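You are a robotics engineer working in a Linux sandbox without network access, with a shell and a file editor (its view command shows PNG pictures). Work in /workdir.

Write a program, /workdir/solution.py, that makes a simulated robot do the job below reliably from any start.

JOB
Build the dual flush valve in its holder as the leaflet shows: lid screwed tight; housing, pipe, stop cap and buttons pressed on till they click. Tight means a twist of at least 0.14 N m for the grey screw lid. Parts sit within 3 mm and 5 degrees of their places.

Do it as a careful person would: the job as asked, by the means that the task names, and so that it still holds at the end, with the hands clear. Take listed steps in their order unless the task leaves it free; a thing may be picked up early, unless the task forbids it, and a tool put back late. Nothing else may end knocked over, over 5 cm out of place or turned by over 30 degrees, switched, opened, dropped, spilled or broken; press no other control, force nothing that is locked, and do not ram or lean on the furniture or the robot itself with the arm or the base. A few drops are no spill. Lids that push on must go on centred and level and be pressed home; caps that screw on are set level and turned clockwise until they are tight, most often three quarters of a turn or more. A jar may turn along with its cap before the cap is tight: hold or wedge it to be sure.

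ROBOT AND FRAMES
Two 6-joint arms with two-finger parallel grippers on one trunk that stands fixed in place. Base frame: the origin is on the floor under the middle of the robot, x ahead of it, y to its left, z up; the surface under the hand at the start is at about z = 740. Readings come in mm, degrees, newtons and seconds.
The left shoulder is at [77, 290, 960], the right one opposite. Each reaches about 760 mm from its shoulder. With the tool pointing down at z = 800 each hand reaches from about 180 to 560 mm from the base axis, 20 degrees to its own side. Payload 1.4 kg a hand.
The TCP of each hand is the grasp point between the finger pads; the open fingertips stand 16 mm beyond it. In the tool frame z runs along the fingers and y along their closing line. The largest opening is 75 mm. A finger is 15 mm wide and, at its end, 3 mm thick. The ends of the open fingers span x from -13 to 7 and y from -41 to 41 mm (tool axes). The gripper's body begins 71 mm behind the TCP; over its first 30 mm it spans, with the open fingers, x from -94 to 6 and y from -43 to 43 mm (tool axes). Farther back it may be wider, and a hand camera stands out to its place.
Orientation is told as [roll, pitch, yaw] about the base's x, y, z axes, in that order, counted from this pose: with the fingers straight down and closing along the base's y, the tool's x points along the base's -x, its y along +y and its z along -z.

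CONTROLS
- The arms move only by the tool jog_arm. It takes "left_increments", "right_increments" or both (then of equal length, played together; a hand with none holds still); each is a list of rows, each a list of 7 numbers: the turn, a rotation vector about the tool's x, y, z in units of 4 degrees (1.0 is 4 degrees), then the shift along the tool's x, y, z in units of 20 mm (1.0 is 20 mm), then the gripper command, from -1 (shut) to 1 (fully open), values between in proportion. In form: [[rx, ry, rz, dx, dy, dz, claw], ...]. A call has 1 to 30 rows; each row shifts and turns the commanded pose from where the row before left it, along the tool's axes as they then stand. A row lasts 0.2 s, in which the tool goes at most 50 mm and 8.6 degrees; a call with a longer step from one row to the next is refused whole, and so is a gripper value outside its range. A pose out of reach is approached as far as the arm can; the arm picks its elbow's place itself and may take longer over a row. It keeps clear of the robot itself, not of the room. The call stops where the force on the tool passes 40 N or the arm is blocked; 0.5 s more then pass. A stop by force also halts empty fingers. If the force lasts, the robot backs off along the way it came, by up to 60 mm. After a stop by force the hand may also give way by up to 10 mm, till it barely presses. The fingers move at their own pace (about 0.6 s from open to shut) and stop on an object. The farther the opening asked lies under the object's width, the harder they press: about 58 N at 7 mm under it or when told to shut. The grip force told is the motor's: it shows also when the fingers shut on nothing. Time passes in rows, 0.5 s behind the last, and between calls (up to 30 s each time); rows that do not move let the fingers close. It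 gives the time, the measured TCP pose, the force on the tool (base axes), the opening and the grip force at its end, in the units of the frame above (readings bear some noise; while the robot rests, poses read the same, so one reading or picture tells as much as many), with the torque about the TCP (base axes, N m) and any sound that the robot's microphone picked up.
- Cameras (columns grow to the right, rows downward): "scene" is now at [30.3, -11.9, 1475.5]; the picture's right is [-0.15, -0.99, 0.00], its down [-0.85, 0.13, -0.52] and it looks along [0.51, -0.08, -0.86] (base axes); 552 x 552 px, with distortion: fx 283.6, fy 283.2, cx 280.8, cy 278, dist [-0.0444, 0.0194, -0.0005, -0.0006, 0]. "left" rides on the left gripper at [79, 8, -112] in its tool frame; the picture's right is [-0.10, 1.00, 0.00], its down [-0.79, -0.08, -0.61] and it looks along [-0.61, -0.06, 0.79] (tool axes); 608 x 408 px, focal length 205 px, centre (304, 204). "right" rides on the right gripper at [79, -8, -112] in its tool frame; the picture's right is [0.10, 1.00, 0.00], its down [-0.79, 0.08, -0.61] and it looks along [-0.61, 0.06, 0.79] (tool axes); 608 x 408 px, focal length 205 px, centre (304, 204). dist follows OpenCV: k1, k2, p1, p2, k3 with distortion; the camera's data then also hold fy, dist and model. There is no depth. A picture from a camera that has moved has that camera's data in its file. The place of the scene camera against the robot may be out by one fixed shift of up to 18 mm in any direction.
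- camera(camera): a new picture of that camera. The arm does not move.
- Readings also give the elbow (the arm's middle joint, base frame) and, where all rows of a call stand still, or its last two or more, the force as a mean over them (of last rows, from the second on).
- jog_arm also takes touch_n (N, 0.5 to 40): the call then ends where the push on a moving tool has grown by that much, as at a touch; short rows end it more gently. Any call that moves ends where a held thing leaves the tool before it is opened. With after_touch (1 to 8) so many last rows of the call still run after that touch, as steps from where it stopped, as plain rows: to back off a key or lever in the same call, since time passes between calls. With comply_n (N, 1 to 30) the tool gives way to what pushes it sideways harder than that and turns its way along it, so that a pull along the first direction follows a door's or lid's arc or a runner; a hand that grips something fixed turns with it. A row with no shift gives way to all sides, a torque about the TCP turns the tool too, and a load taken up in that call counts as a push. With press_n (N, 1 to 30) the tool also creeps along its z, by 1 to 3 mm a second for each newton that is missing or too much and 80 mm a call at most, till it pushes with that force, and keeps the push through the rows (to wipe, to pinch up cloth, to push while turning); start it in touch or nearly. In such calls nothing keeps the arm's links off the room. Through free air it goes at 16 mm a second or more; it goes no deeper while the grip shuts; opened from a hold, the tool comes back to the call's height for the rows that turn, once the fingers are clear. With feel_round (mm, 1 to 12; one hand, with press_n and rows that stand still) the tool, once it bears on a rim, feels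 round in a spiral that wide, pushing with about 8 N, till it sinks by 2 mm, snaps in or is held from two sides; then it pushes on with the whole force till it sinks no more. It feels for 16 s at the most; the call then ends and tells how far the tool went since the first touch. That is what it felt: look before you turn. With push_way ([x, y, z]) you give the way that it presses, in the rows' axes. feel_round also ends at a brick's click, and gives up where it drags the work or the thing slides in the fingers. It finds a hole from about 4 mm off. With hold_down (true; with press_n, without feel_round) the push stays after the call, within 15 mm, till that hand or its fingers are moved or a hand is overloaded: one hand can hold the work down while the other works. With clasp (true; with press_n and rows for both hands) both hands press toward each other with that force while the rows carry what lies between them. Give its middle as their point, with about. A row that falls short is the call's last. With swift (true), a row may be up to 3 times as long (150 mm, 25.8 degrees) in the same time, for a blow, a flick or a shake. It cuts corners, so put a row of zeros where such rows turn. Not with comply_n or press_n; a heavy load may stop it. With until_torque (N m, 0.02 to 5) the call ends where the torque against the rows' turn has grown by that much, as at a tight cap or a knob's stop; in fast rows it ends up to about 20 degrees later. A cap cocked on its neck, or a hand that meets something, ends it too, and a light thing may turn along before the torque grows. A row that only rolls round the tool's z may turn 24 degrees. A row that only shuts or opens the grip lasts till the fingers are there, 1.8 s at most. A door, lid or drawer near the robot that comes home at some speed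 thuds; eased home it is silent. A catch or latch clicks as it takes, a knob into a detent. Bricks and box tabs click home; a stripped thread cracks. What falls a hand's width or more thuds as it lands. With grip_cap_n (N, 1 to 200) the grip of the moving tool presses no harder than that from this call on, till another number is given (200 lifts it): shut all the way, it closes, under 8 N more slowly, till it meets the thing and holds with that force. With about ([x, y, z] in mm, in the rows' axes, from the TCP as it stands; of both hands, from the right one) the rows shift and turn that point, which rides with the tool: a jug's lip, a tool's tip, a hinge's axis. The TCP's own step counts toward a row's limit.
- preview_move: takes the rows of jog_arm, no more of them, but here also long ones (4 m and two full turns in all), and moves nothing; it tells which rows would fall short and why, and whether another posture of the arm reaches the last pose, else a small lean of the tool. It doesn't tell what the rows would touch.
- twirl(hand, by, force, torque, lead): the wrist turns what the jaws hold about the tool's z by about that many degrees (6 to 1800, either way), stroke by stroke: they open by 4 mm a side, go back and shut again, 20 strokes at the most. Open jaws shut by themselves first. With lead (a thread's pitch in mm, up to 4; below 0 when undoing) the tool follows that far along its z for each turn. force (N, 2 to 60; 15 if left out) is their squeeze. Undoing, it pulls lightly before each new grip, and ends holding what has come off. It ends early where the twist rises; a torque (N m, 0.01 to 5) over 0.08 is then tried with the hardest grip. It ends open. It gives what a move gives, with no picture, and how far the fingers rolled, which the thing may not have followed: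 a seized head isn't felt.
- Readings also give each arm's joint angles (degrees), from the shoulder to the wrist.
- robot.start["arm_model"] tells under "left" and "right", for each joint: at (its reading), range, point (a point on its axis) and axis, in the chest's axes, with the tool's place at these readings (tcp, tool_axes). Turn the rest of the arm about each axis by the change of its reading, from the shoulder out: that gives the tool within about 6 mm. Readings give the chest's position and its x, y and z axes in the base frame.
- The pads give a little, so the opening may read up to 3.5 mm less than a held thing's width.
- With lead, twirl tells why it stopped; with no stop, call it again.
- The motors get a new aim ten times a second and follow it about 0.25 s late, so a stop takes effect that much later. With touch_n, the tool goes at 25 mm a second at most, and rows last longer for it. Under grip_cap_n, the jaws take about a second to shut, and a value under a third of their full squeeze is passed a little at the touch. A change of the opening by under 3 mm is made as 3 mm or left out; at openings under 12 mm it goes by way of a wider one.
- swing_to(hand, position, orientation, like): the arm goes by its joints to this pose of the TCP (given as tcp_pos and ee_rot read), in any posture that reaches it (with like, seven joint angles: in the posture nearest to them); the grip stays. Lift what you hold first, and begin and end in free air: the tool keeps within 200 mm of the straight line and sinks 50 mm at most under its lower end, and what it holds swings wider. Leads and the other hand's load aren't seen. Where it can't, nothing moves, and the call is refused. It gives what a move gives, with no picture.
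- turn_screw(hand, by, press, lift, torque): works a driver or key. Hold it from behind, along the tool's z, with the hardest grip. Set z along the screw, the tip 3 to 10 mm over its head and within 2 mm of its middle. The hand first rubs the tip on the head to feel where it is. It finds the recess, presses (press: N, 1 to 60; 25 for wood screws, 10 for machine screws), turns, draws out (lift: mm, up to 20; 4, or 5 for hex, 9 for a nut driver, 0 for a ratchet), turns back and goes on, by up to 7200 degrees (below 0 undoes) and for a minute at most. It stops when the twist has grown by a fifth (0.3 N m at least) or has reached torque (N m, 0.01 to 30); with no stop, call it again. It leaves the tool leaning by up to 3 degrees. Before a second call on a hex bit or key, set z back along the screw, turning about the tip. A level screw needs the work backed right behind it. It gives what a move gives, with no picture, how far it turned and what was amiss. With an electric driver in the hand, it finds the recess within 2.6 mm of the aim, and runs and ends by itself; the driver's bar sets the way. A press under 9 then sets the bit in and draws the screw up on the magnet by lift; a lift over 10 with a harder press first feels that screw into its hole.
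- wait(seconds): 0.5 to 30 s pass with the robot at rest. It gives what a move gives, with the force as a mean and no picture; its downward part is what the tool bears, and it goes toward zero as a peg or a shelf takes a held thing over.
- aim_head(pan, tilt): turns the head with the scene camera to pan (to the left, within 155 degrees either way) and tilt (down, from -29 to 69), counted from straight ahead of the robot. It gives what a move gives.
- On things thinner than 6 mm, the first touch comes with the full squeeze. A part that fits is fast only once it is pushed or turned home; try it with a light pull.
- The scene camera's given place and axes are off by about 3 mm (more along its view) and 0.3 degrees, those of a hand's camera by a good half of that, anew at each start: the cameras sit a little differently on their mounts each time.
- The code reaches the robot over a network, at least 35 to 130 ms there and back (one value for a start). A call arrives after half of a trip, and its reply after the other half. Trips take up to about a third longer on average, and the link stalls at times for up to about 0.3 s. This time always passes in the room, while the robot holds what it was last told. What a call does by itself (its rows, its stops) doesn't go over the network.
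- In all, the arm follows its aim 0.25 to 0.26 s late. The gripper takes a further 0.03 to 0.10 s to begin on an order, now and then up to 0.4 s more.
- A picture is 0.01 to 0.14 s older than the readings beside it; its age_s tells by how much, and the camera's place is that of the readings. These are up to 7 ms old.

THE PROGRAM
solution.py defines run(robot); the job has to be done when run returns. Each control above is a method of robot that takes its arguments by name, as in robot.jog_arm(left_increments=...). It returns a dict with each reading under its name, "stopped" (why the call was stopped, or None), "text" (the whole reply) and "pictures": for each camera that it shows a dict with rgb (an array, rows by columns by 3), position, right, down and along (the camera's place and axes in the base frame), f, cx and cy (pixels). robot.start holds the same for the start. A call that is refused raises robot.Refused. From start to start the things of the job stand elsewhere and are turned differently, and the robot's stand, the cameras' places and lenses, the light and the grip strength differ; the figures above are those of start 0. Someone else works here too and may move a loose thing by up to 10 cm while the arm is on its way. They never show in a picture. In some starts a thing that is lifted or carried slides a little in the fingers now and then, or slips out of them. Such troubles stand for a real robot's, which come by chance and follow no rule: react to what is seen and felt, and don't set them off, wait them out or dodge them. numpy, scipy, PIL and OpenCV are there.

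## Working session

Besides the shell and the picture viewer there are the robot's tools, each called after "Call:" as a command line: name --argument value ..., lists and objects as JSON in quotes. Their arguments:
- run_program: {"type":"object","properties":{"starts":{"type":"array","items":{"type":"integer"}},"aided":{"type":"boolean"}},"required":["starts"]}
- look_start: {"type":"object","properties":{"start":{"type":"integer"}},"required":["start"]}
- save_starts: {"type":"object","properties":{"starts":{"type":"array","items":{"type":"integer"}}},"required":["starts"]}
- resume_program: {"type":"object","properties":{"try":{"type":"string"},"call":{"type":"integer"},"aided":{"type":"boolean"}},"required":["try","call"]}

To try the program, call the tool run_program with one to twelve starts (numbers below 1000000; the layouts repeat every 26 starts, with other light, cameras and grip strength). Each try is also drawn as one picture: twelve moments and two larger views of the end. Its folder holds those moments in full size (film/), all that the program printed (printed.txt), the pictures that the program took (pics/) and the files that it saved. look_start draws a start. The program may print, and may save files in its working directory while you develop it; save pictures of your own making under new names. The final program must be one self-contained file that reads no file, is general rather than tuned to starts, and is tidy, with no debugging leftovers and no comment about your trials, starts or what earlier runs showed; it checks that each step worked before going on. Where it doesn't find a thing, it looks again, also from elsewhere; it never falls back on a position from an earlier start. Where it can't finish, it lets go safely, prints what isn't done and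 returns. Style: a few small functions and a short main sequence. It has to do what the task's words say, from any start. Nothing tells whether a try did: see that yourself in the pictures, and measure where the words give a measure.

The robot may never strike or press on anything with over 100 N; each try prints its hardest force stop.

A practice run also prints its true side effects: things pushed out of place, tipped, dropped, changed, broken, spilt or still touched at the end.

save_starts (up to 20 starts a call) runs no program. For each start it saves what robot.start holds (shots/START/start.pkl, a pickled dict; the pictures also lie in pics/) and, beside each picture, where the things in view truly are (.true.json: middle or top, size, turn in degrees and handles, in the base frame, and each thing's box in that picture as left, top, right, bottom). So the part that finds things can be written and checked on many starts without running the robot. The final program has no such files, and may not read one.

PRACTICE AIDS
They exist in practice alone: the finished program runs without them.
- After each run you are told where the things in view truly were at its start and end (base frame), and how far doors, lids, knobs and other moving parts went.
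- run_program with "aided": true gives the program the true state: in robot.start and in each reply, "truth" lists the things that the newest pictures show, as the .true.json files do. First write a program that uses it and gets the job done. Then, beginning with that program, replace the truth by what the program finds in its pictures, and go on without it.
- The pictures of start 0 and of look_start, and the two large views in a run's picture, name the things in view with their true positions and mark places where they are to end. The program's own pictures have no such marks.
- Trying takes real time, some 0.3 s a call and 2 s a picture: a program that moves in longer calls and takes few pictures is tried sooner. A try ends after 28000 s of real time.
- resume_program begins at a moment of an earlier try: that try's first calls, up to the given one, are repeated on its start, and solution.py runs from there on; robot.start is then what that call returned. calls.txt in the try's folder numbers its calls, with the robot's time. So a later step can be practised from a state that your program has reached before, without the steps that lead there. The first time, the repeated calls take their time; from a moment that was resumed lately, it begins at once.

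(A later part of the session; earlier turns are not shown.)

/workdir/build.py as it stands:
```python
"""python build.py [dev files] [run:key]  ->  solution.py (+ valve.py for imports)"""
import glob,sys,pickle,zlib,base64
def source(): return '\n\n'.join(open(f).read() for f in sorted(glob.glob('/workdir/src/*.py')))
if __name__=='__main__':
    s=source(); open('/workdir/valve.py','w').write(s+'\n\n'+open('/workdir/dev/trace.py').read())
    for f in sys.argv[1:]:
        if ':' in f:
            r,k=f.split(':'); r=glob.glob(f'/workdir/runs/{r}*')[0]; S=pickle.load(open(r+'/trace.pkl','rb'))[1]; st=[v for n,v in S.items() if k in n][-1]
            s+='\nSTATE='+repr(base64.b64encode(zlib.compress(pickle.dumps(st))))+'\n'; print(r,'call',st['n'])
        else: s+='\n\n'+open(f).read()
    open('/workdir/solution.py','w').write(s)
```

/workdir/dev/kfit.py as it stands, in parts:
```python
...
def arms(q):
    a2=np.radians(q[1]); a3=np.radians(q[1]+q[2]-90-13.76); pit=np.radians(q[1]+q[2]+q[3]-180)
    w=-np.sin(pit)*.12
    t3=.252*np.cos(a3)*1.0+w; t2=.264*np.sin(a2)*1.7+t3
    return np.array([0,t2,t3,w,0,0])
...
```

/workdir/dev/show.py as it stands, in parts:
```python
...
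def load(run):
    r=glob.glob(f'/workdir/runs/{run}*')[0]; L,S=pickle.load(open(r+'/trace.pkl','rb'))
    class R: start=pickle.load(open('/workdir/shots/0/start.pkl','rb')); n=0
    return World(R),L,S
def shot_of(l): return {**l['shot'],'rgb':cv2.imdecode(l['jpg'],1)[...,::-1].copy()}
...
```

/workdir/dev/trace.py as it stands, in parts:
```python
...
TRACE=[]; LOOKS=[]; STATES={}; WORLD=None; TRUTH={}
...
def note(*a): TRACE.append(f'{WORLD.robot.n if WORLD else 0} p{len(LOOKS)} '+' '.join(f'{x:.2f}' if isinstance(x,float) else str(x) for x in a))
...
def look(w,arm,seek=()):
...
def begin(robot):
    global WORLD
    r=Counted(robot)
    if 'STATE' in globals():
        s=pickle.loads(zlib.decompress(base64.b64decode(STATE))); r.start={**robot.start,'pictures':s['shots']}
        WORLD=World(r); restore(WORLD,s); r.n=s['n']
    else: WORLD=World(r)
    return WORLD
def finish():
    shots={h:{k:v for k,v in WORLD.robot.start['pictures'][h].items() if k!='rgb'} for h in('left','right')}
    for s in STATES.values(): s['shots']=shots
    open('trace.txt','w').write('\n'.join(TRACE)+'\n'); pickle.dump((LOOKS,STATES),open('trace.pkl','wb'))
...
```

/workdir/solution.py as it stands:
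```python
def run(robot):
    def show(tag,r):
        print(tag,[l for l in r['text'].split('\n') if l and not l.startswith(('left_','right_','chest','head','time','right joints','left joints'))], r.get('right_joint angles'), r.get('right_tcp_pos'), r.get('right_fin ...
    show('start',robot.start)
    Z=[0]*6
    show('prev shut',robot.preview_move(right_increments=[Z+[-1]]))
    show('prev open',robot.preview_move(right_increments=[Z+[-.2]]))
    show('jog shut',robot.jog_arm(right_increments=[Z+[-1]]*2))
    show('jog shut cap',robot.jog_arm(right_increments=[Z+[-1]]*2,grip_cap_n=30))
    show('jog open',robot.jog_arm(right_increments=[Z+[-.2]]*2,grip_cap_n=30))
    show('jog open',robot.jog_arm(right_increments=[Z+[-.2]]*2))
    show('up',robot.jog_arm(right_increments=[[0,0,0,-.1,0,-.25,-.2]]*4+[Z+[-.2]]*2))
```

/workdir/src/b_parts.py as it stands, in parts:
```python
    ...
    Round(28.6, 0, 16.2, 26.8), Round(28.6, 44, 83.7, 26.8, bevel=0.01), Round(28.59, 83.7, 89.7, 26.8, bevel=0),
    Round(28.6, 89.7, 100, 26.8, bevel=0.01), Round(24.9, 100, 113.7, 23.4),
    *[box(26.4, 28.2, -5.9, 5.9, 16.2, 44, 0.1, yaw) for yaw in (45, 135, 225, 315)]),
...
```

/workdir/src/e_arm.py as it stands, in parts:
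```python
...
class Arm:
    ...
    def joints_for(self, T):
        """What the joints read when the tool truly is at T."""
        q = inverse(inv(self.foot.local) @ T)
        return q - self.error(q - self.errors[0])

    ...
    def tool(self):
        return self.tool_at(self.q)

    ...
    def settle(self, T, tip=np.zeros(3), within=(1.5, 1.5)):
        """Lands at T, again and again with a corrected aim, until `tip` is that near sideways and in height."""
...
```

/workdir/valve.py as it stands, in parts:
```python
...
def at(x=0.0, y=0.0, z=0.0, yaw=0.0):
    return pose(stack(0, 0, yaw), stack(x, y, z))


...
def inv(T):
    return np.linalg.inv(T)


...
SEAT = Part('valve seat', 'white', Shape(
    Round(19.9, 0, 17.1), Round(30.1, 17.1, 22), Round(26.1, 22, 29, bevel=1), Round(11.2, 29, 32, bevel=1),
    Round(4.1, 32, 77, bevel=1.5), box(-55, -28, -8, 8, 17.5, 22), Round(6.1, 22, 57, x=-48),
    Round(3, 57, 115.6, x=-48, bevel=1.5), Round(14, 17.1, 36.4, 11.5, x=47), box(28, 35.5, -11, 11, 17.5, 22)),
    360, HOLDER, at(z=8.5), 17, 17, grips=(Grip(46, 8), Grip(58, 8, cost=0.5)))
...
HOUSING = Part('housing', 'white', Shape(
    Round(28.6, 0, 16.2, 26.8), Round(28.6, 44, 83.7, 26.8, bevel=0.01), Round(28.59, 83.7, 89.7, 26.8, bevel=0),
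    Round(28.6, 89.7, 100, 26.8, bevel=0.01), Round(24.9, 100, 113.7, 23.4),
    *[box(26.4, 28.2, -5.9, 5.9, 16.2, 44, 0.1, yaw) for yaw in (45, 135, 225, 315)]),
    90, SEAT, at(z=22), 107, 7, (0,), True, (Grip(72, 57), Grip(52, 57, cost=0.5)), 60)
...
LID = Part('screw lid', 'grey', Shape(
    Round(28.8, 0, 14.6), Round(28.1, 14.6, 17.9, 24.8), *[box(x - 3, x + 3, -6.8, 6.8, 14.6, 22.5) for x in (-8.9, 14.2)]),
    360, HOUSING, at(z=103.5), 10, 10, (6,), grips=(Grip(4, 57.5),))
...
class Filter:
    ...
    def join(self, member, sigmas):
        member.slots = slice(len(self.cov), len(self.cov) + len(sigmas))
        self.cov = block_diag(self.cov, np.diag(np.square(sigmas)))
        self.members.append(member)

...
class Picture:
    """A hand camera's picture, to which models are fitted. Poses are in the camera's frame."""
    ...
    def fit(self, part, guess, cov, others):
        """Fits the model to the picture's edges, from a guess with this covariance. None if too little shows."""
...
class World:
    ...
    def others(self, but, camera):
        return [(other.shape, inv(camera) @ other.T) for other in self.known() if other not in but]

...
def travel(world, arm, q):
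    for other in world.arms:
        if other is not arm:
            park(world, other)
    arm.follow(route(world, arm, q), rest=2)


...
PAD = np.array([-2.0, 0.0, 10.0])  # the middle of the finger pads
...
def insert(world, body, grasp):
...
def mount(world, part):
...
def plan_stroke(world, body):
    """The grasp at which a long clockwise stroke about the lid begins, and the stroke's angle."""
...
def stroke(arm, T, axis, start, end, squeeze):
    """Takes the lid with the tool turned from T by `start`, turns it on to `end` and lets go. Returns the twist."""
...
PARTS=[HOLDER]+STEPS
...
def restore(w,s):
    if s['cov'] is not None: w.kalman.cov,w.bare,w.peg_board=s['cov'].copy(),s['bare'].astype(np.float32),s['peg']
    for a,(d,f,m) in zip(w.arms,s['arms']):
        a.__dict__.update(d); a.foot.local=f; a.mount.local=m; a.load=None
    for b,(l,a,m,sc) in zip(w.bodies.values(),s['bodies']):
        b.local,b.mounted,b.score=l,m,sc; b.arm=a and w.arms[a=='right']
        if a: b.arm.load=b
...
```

```bash
cd /workdir && cut -c1-210 runs/020*/trace.txt
```

```text
336 p1    look screw lid 0.77 base 0.75 gap 69.80 off [ 0.3 -0.2  6.7] err [-6.7  0.9 -0.2] true [447.0, -50.0, 892.0] 0 121.00
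336 p1 over yaw 120.24 true 121.00 [880.0, 903.0] holder -90.62 seat -90.61
340 p2    look screw lid 0.75 base 0.72 gap 69.80 off [ 0.2 -0.2  6.9] err [-6.7  1.8 -0.1] true [447.0, -51.0, 892.0] 0 121.00
340 p2 at yaw 120.36 true 121.00 [880.0, 903.0] holder -90.61 seat -90.60
346 p3    look screw lid 0.70 base 0.80 gap 69.80 off [-0.1  0.1  7.3] err [-6.9  1.1  0.3] true [447.0, -50.0, 892.0] 0 126.00
346 p3 back 105 tq -0.17 yaw -134.58 true 126.00 [880.0, 903.0] holder -90.62 seat -90.60
352 p4    look screw lid 0.68 base 0.76 gap 69.40 off [-0.1 -0.1  7.3] err [-6.9  1.   0.3] true [447.0, -50.0, 892.0] 0 126.00
352 p4 back 44 tq -0.31 yaw -89.96 true 126.00 [880.0, 903.0] holder -90.64 seat -90.62
357 p4 stroke 0 0.11 22.00 [879.0, 902.0]
362 p4 stroke 1 0.09 -83.00 [879.0, 902.0]
367 p4 stroke 2 0.11 174.00 [878.0, 901.0]
372 p4 stroke 3 0.12 70.00 [877.0, 900.0]
377 p4 stroke 4 0.10 -34.00 [876.0, 899.0]
382 p4 stroke 5 0.10 -137.00 [875.0, 898.0]
387 p4 stroke 6 0.30 121.00 [874.0, 897.0]
392 p4 stroke 7 0.20 120.00 [874.0, 897.0]
397 p4 stroke 8 0.51 120.00 [874.0, 897.0]
398 p5    look screw lid 0.70 base 0.69 gap 70.10 off [0.2 0.  1.2] err [-6.7  1.1  0.3] true [447.0, -50.0, 886.0] 0 120.00
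398 p5 tight yaw -90.58 true 120.00 [874.0, 897.0] holder -90.64 seat -90.63
400 p6    look screw lid 0.69 base 0.73 gap 70.10 off [0.3 0.1 1.1] err [-6.6  1.1  0.2] true [447.0, -50.0, 886.0] 0 120.00
400 p6 up yaw -90.47 true 120.00 [874.0, 897.0] holder -90.64 seat -90.64
401 p7    look screw lid 0.83 base 0.71 gap 70.10 off [0.4 0.2 0.8] err [-6.5  1.2 -0.1] true [447.0, -50.0, 886.0] 0 120.00
401 p7 aided yaw 120.33 true 120.00 [874.0, 897.0] holder -90.64 seat -90.65
401 p7 == state small button
401 p7 plan small button left tilt 18 [15.2  0.  14.2] [265. -15.]
404 p8    look small button 0.80 base None gap 33.90 err [-4.2  0.6  3.9] true [581.0, 237.0, 748.0] 0 -117.00
406 p9    look small button 0.82 base None gap 33.90 err [-4.3  0.1  3.9] true [581.0, 237.0, 748.0] 0 -117.00
408 p10    look small button 0.91 base None gap 33.90 err [-4.2 -0.   3.9] true [581.0, 237.0, 748.0] 0 -117.00
411 p11    look small button 0.65 base None gap 16.60 err [-4.3 -0.4  3.2] true [581.0, 237.0, 780.0] 0 -117.00
414 p12    look small button 0.76 base None gap 16.60 err [-5.9  4.4  5.1] true [252.0, -17.0, 779.0] 1 180.00
419 p12 plan small button right tilt 32 [15.2  0.  15.1] False
422 p13    look small button 0.80 base None gap 34.90 err [-7.   3.3  3.8] true [259.0, -18.0, 748.0] 0 -178.00
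424 p14    look small button 0.80 base None gap 34.90 err [-6.8  3.4  3.9] true [259.0, -18.0, 748.0] 0 -178.00
427 p15    look small button 0.79 base None gap 34.90 err [-6.7  3.4  4. ] true [259.0, -18.0, 748.0] 0 -178.00
430 p16    look small button 0.72 base None gap 16.60 err [-6.4  2.8  4.3] true [261.0, -15.0, 788.0] 1 -178.00
432 p17    look small button 0.67 base 0.76 gap 16.60 off [-1.9 -0.2 26.7] err [-7.3  0.7  4.8] true [438.0, -37.0, 923.0] 1 120.00
434 p17   settle [-0.3  0.8 14.3] x2
435 p18    look small button 0.68 base 0.76 gap 16.60 off [ 0.1  0.  14.5] err [-6.9  1.1  4.7] true [440.0, -37.0, 911.0] 1 120.00
438 p18   settle [ 0.   0.1 11.5] x3
439 p19    look small button 0.73 base 0.79 gap 16.60 off [ 0.5  0.1 11.3] err [-7.5  1.2  4.4] true [441.0, -37.0, 908.0] 1 121.00
440 p19   land [2.1 1.6 8.3]
441 p20    look small button 0.76 base 0.70 gap 16.60 off [1.7 1.3 8.2] err [-7.5  0.4  4.5] true [442.0, -35.0, 905.0] 1 121.00
442 p20   wiggle [-2.5 -1.1  2.3]
443 p20   slide [-0.6 -0.6  2.4]
444 p20   wiggle [-1.2 -0.3  1.2]
445 p20    said ['heard: snap']
447 p20   press [-0.3  2.4  2. ] True
448 p21    look small button 0.81 base 0.56 gap 16.60 off [0.1 0.2 1.7] err [-7.9 -0.6  5. ] true [441.0, -35.0, 898.0] 1 121.00
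451 p22    look small button 0.86 base 0.71 gap 26.60 off [-0.4  0.2  0.5] err [-6.3  1.4  3.8] true [439.0, -37.0, 898.0] 0 121.00
453 p23    look small button 0.87 base 0.79 gap 26.60 off [-0.3  0.2  0.5] err [-6.5  1.3  3.8] true [439.0, -37.0, 898.0] 0 121.00
453 p23 == state large button
453 p23 plan large button right tilt 3 [ 0.   0.  12.8] False
455 p24    look large button 0.80 base 0.55 gap 63.70 err [-6.   1.5  4.2] true [359.0, 47.0, 748.0] 0 -158.00
457 p25    look large button 0.80 base None gap 63.70 err [-6.   1.5  4.2] true [359.0, 47.0, 748.0] 0 -158.00
459 p26    look large button 0.82 base None gap 63.70 err [-6.   1.4  4.2] true [359.0, 47.0, 748.0] 0 -158.00
462 p27    look large button 0.92 base 0.51 gap 47.00 err [-5.5  2.   3.7] true [358.0, 46.0, 780.0] 1 -157.00
464 p28    look large button 0.96 base 0.69 gap 47.00 off [ 1.2  1.2 32.8] err [-6.   0.2  2.4] true [453.0, -57.0, 931.0] 2 122.00
465 p28   settle [ 1.2 -1.2 14.2] x1
466 p29    look large button 0.86 base 0.57 gap 47.00 off [ 1.6 -1.8 14.4] err [-6.7  0.3  2.3] true [454.0, -60.0, 913.0] 3 121.00
468 p29   settle [-0.8  0.1 12.5] x2
469 p30    look large button 0.80 base 0.57 gap 47.00 off [-1.   0.8 12.8] err [-6.3 -0.   2.8] true [451.0, -57.0, 911.0] 4 121.00
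470 p30   land [ 0.5 -0.1  2. ]
471 p31    look large button 0.89 base 0.58 gap 47.00 off [ 0.  -0.3  1.7] err [-6.3  0.9  2.7] true [452.0, -59.0, 900.0] 4 121.00
472 p31   slide [ 0.1 -0.3  1.3]
473 p31    said ['heard: snap']
475 p31   press [-0.5 -0.2 -0.5] True
476 p32    look large button 0.90 base 0.64 gap 47.00 off [-0.1 -0.5 -0.1] err [-6.4 -0.4  2.8] true [452.0, -58.0, 898.0] 4 121.00
479 p33    look large button 0.82 base 0.65 gap 57.00 off [-0.4 -0.   0.3] err [-6.8  1.2  3.4] true [452.0, -59.0, 898.0] 0 121.00
481 p34    look large button 0.82 base 0.61 gap 57.00 off [-0.5 -0.   0.7] err [-6.9  1.3  3.8] true [452.0, -59.0, 898.0] 0 121.00
481 p34 == state done
```

View /workdir/runs/020_start0/film.png

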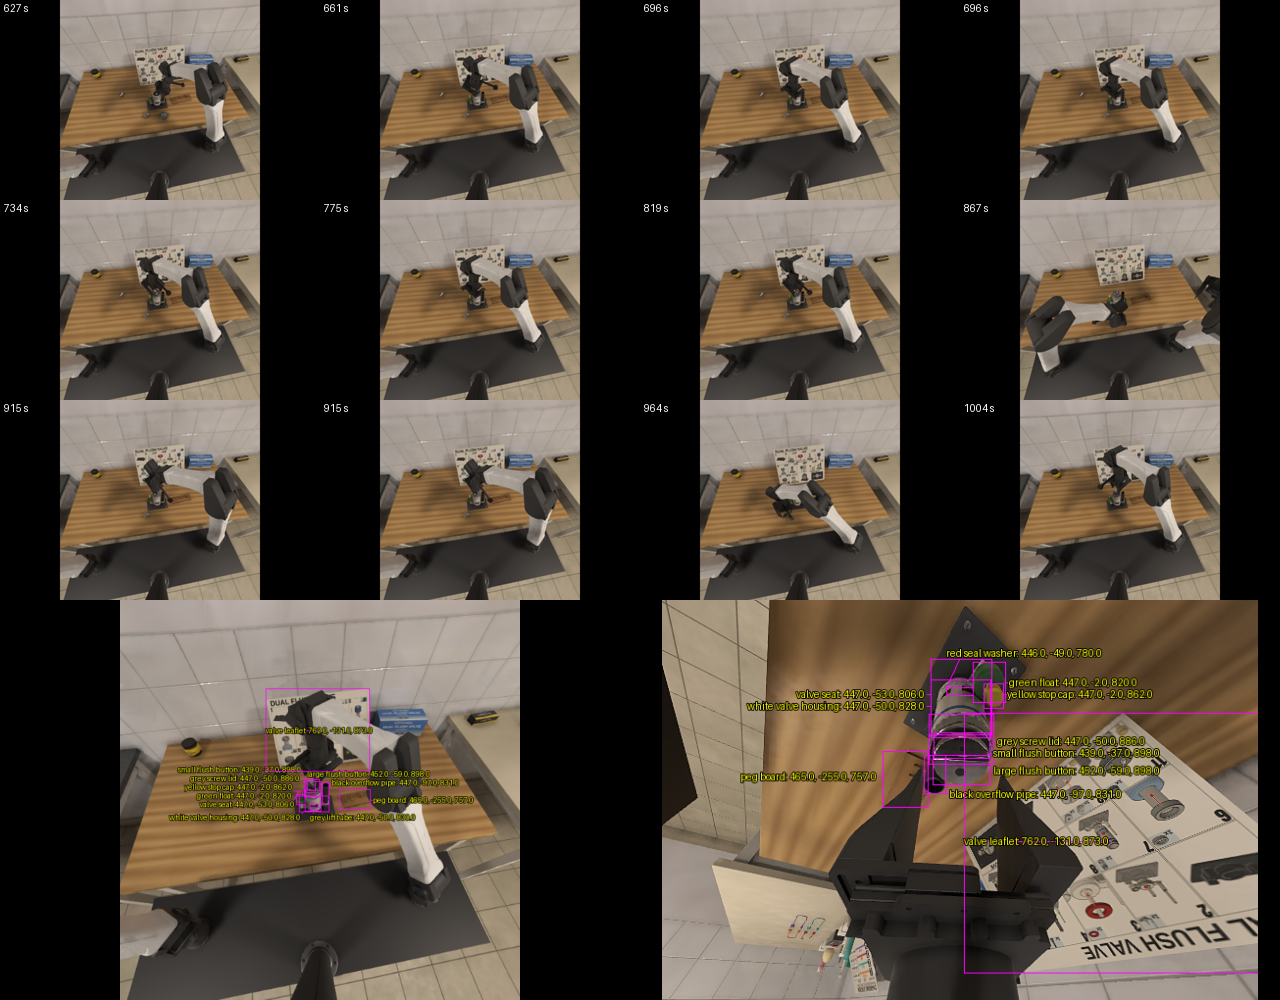

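```bash
cd /workdir && cat > dev/e13.py <<'E'
def run(robot):
    w=begin(robot); t=time.time()
    try:
        body=w.bodies[LID]; grasp,sweep=plan_stroke(w,body); arm=grasp.arm
        arm.opening=70
        T=at(*body.T[:3,3])@grasp.T; c=body.T[:3,3]
        travel(w,arm,arm.joints_for(at(z=30)@T)); w.look(arm); arm.settle(T,PAD)
        for k,sq in enumerate([8]*7+[12,16,20,25,32,40,60]):
            tq=stroke(arm,T,c,0,-sweep if k<7 else -30,sq); note('stroke',k,sq,tq,TRUTH[LID]['yaw'],TRUTH[LID]['foot_top_z'],TRUTH[HOUSING]['yaw'],TRUTH[SEAT]['yaw'])
    except Trouble as e: print(e); note('TROUBLE',e)
    finally: finish(); print(round(time.time()-t),'s'); print('\n'.join(TRACE))
E
python build.py dev/trace.py dev/e13.py "019:lid on"
```

```text
/workdir/runs/019_start0 call 334
```

Call:
resume_program --try "019_start0" --call 334 --aided true

```text
start 0: the program ran to its end; ended at 838 s after 74 calls; force stops 0; side effects: none; picture: runs/021_start0/film.png
truly, at the start (base frame, mm): valve seat middle [490.0, 115.0, 798.0], turned -4.0 degrees; red seal washer middle [459.0, -197.0, 758.0], turned -84.0 degrees; grey lift tube middle [555.0, -251.0, 788.0], turned 42.0 degrees; blue float middle [376.0, -215.0, 755.0], turned 30.0 degrees; steel ring weight middle [309.0, -414.0, 744.0], turned -40.0 degrees; green float middle [310.0, -197.0, 754.0], turned 138.0 degrees; white valve housing middle [398.0, 234.0, 768.0], turned 95.0 degrees; black overflow pipe middle [470.0, -309.0, 808.0], turned -84.0 degrees; yellow stop cap middle [320.0, -279.0, 747.0], turned -55.0 degrees; grey screw lid middle [333.0, -87.0, 751.0], turned 86.0 degrees; large flush button middle [359.0, 47.0, 748.0], turned -158.0 degrees; small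 flush button middle [581.0, 237.0, 748.0], turned -117.0 degrees; peg board middle [465.0, -254.0, 757.0], turned -84.0 degrees
truly, at the end (base frame, mm): valve seat middle [447.0, -53.0, 806.0], turned -91.0 degrees; grey lift tube middle [447.0, -50.0, 830.0], turned 55.0 degrees; green float middle [449.0, -2.0, 820.0], turned 133.0 degrees; white valve housing middle [447.0, -50.0, 828.0], turned 88.0 degrees; black overflow pipe middle [446.0, -97.0, 831.0], turned -11.0 degrees; grey screw lid middle [447.0, -50.0, 886.0], turned 121.0 degrees; large flush button middle [359.0, 47.0, 748.0], turned -158.0 degrees; small flush button middle [581.0, 237.0, 748.0], turned -117.0 degrees; peg board middle [465.0, -255.0, 757.0], turned -84.0 degrees; valve leaflet middle [762.0, -131.0, 873.0], turned -88.0 degrees
292 s
336 p1    look screw lid 0.77 base 0.76 gap 69.80 off [ 0.3 -0.2  6.7] err [-6.7  0.9 -0.3] true [447.0, -50.0, 892.0] 0 121.00
343 p1 stroke 0 8 0.09 16.00 [879.0, 902.0] 88.00 -91.00
348 p1 stroke 1 8 0.06 -88.00 [878.0, 901.0] 88.00 -91.00
353 p1 stroke 2 8 0.14 168.00 [878.0, 901.0] 88.00 -91.00
358 p1 stroke 3 8 0.09 64.00 [877.0, 900.0] 89.00 -91.00
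363 p1 stroke 4 8 0.10 -40.00 [876.0, 899.0] 88.00 -91.00
368 p1 stroke 5 8 0.09 -143.00 [875.0, 898.0] 88.00 -91.00
373 p1 stroke 6 8 0.42 120.00 [874.0, 897.0] 88.00 -91.00
378 p1 stroke 7 12 0.43 122.00 [874.0, 897.0] 90.00 -90.00
383 p1 stroke 8 16 0.49 122.00 [874.0, 897.0] 90.00 -90.00
388 p1 stroke 9 20 0.49 120.00 [874.0, 897.0] 88.00 -91.00
393 p1 stroke 10 25 0.60 120.00 [874.0, 897.0] 88.00 -91.00
398 p1 stroke 11 32 0.65 120.00 [874.0, 897.0] 88.00 -91.00
403 p1 stroke 12 40 0.60 120.00 [874.0, 897.0] 88.00 -91.00
408 p1 stroke 13 60 0.77 121.00 [874.0, 897.0] 88.00 -91.00
```

```bash
cd /workdir && python build.py && python dev/show.py 017 81 85 -r && grep 'p8[0-5] ' runs/017*/trace.txt | grep look | cut -c1-150
```

```text
263 p80    look stop cap 0.85 base None gap 14.70 err [-6.1  0.6 -1.2] true [446.0, -3.0, 878.0] 1
266 p81    look stop cap 0.83 base None gap 14.70 err [-5.6  0.2 -1.9] true [446.0, -1.0, 876.0] 1
268 p82    look stop cap None base None gap 14.70 err [-5.9  0.1 -1.3] true [446.0, -1.0, 867.0] 1
272 p83    look stop cap None base None gap 14.70 err [-5.5  0.7 -2.5] true [446.0, -1.0, 862.0] 1
274 p84    look stop cap None base 0.71 gap 24.60 err [-4.5  0.8 -0.2] true [445.0, -2.0, 862.0] 0
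276 p85    look stop cap 0.00 base 0.46 gap 24.60 err [-0.5 -3.2 -8.2] true [441.0, 2.0, 870.0] 4
```

View /workdir/v/a.png

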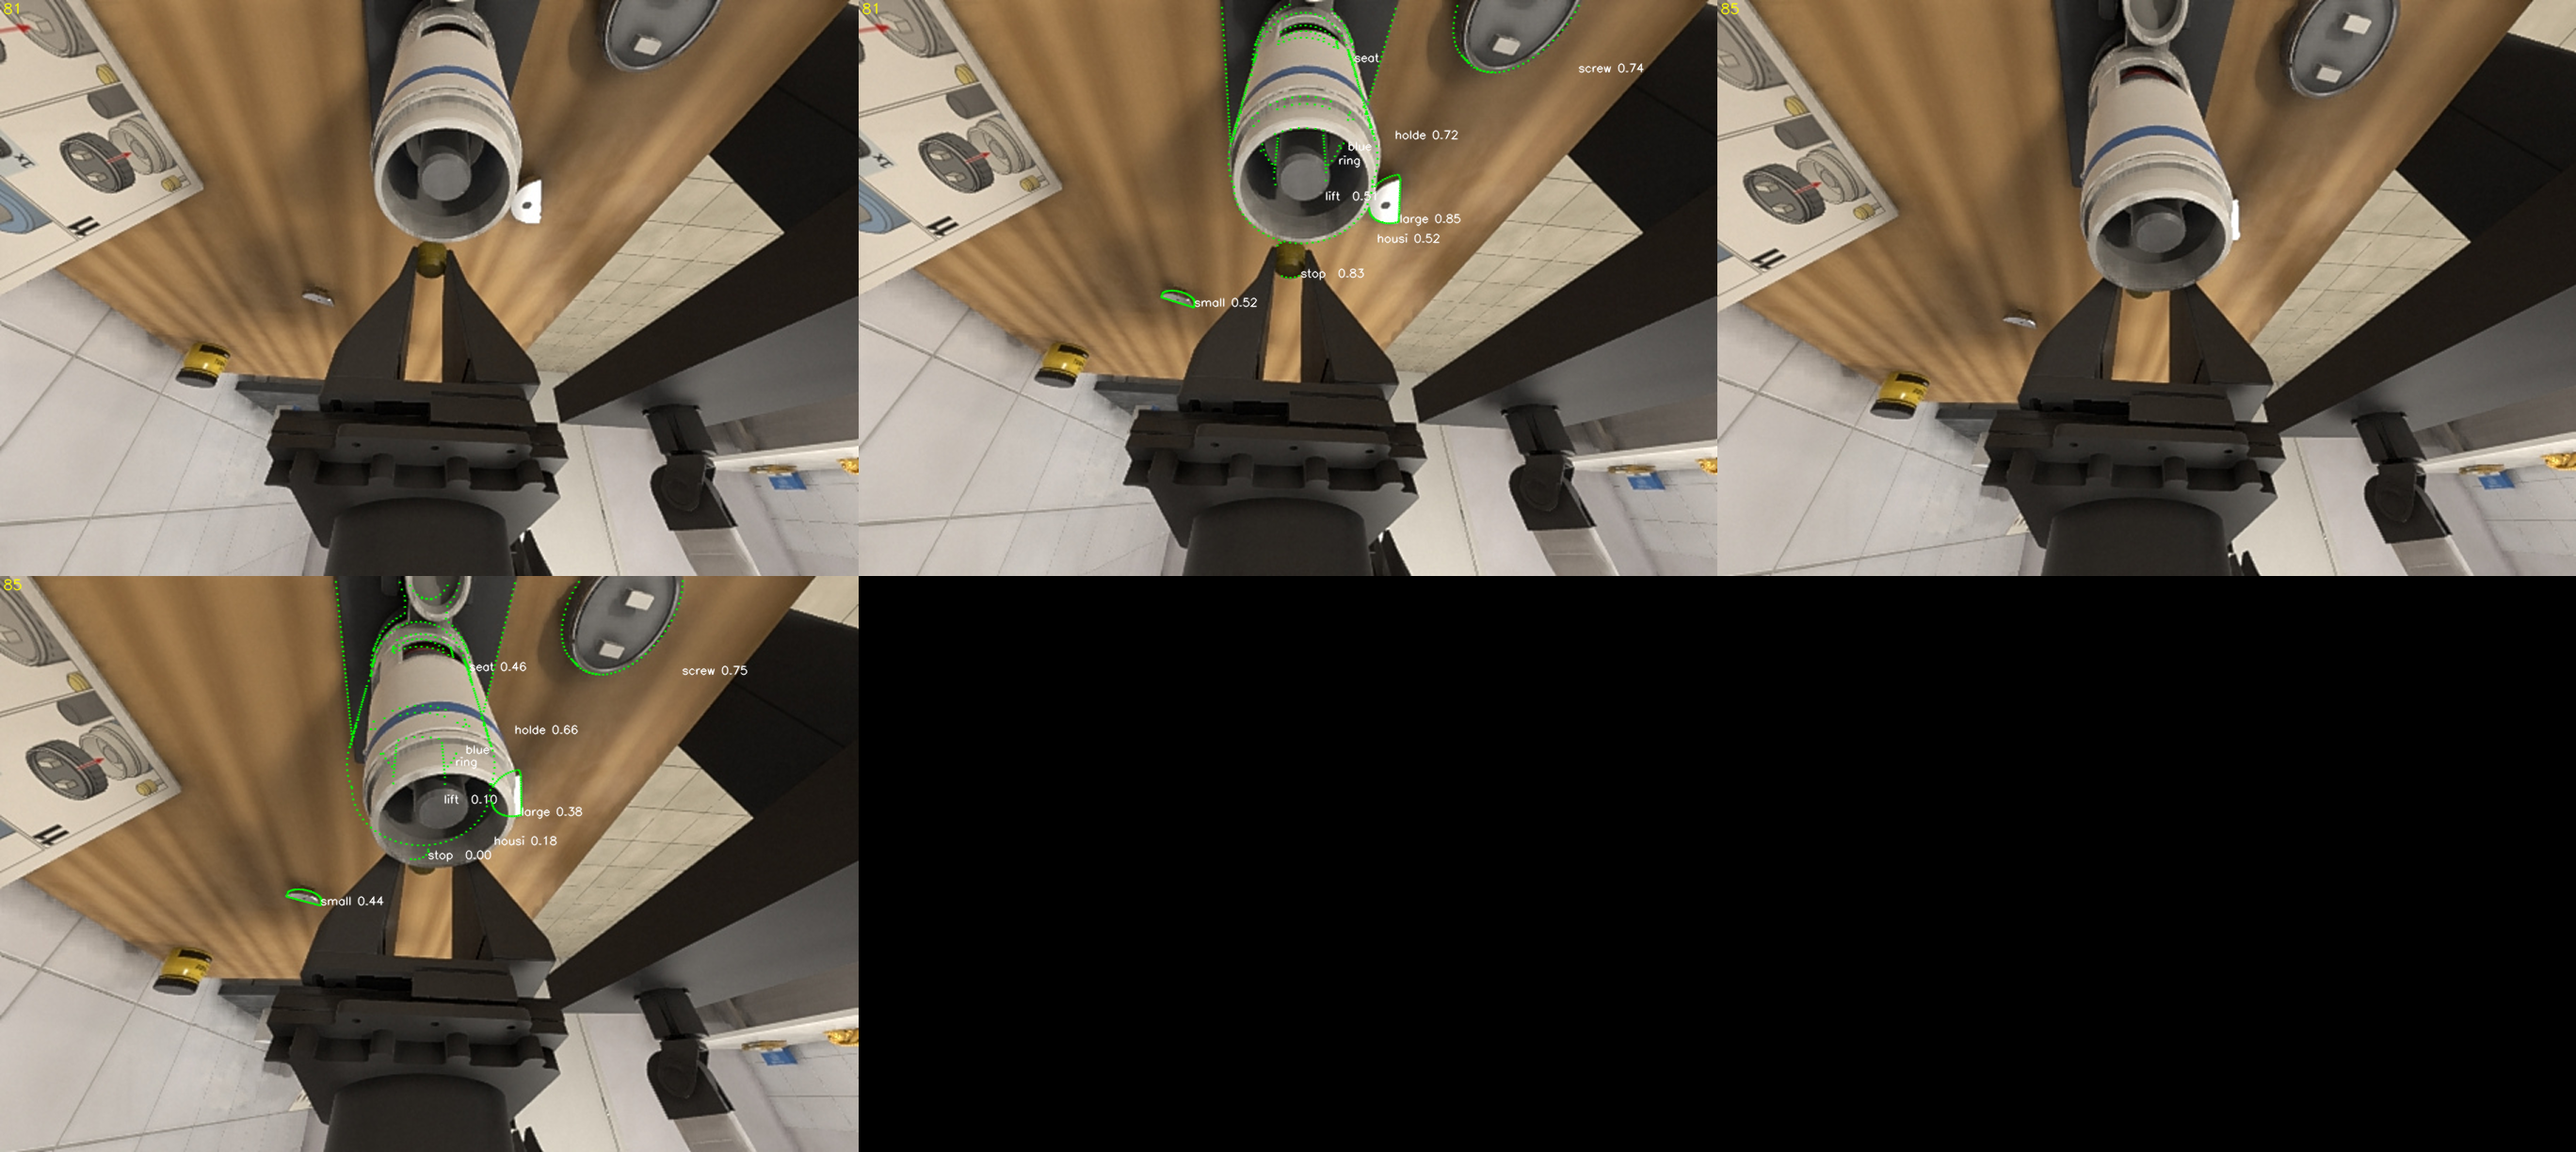

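```bash
cd /workdir && sed -i 's/Round(28.6, 89.7, 100, 26.8, bevel=0.01), Round(24.9/Round(28.6, 89.7, 100, 23.4, bevel=0.01), Round(24.9/' src/b_parts.py && python build.py && cat > dev/rescore.py <<'E'
"""python dev/rescore.py RUN partname i-j : refit one part in traced looks with the current code"""
import sys; sys.path.insert(0,'/workdir/dev'); from show import *
w,L,S=load(sys.argv[1]); part=[p for p in PARTS if sys.argv[2] in p.name][0]; a0,a1=map(int,sys.argv[3].split('-')); out=[]
for i in range(a0,a1+1):
    l=L[i-1]; restore(w,l['state']); a=w.arms[l['arm']=='right']; pic=Picture(shot_of(l),a); cam=a.tool@a.mount.local; b=w.bodies[part]
    if not b.known: continue
    f=pic.fit(part,inv(cam)@b.T,np.diag([.3]*3+[.5]*3),w.others([b],cam)); old=l['scores'].get(part.name)
    if f: out.append(f'{i}:{old or 0:.2f}>{f.score:.2f}')
print(' '.join(out))
E
python dev/rescore.py 017 housing 52-100; python dev/show.py 017 56 59 72 93 -z
```

```text
52:0.77>0.79 53:0.73>0.73 54:0.73>0.73 55:0.73>0.73 56:0.70>0.70 57:0.72>0.72 58:0.63>0.63 59:0.62>0.62 60:0.62>0.61 61:0.58>0.57 62:0.54>0.51 63:0.73>0.77 68:0.65>0.69 69:0.72>0.74 70:0.70>0.71 71:0.70>0.73 72:0.00>0.60 73:0.62>0.62 74:0.67>0.68 79:0.54>0.54 80:0.54>0.54 81:0.52>0.55 82:0.54>0.56 83:0.55>0.55 84:0.35>0.53 85:0.18>0.26 86:0.13>0.12 87:0.17>0.19 88:0.21>0.21 89:0.15>0.15 90:0.33>0.52 91:0.67>0.76 92:0.75>0.79 93:0.66>0.79 94:0.52>0.75 95:0.56>0.61 96:0.68>0.71
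```

View /workdir/v/a.png

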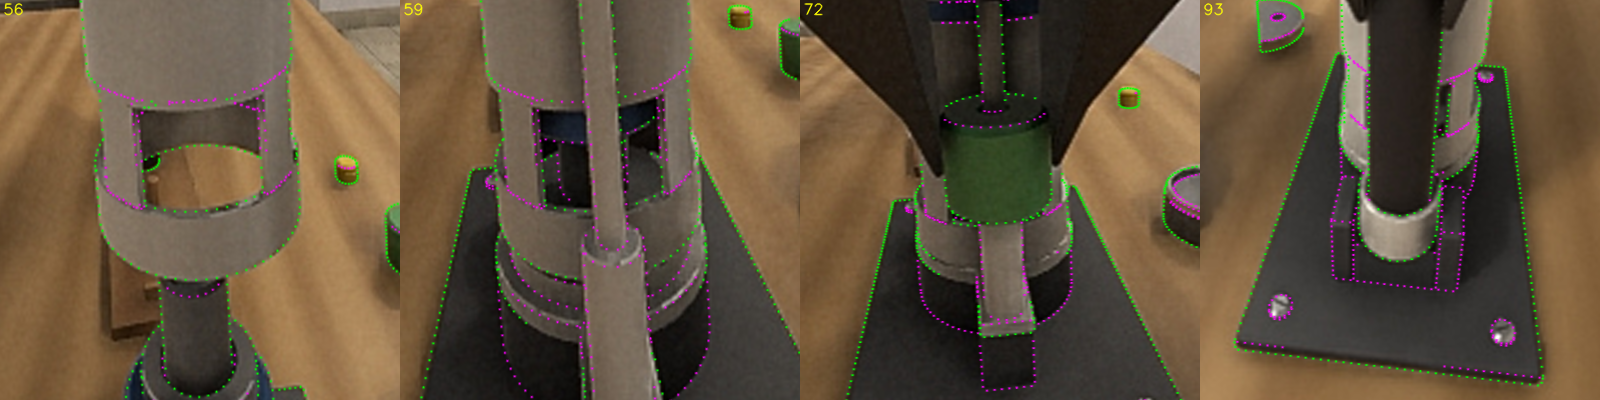

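```bash
cd /workdir && python - <<'E'
import sys; sys.path.insert(0,'dev'); from show import *
w,L,S=load('017')
for i in range(84,93): t=L[i-1]['truth']; print(i,t['housing']['centre'],t['housing']['tilt'],t['valve seat']['centre'],{k[:5]:v and round(float(v),2) for k,v in L[i-1]['scores'].items() if k in('holder','valve seat','housing','green float')})
E
python dev/show.py 017 87 89
```

```text
84 [446.0, -50.0, 828.0] 0 [447.0, -53.0, 806.0] {'holde': 0.61, 'valve': 0.71, 'housi': 0.35, 'green': None}
85 [442.0, -48.0, 838.0] 4 [443.0, -51.0, 816.0] {'holde': 0.66, 'valve': 0.46, 'housi': 0.18, 'green': None}
86 [444.0, -41.0, 834.0] 7 [445.0, -47.0, 813.0] {'holde': 0.9, 'valve': None, 'housi': 0.13, 'green': None}
87 [444.0, -41.0, 834.0] 7 [445.0, -47.0, 813.0] {'holde': 0.9, 'valve': None, 'housi': 0.17, 'green': None}
88 [444.0, -41.0, 834.0] 7 [445.0, -47.0, 813.0] {'holde': 0.89, 'valve': None, 'housi': 0.21, 'green': None}
89 [444.0, -41.0, 834.0] 7 [445.0, -47.0, 813.0] {'holde': 0.9, 'valve': None, 'housi': 0.15, 'green': None}
90 [444.0, -41.0, 834.0] 7 [445.0, -47.0, 813.0] {'holde': 0.7, 'valve': 0.33, 'housi': 0.33, 'green': None}
91 [447.0, -50.0, 828.0] 0 [447.0, -53.0, 806.0] {'holde': 0.68, 'valve': 0.93, 'housi': 0.67, 'green': None}
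92 [447.0, -50.0, 828.0] 0 [447.0, -53.0, 806.0] {'holde': 0.71, 'valve': 0.95, 'housi': 0.75, 'green': None}
```

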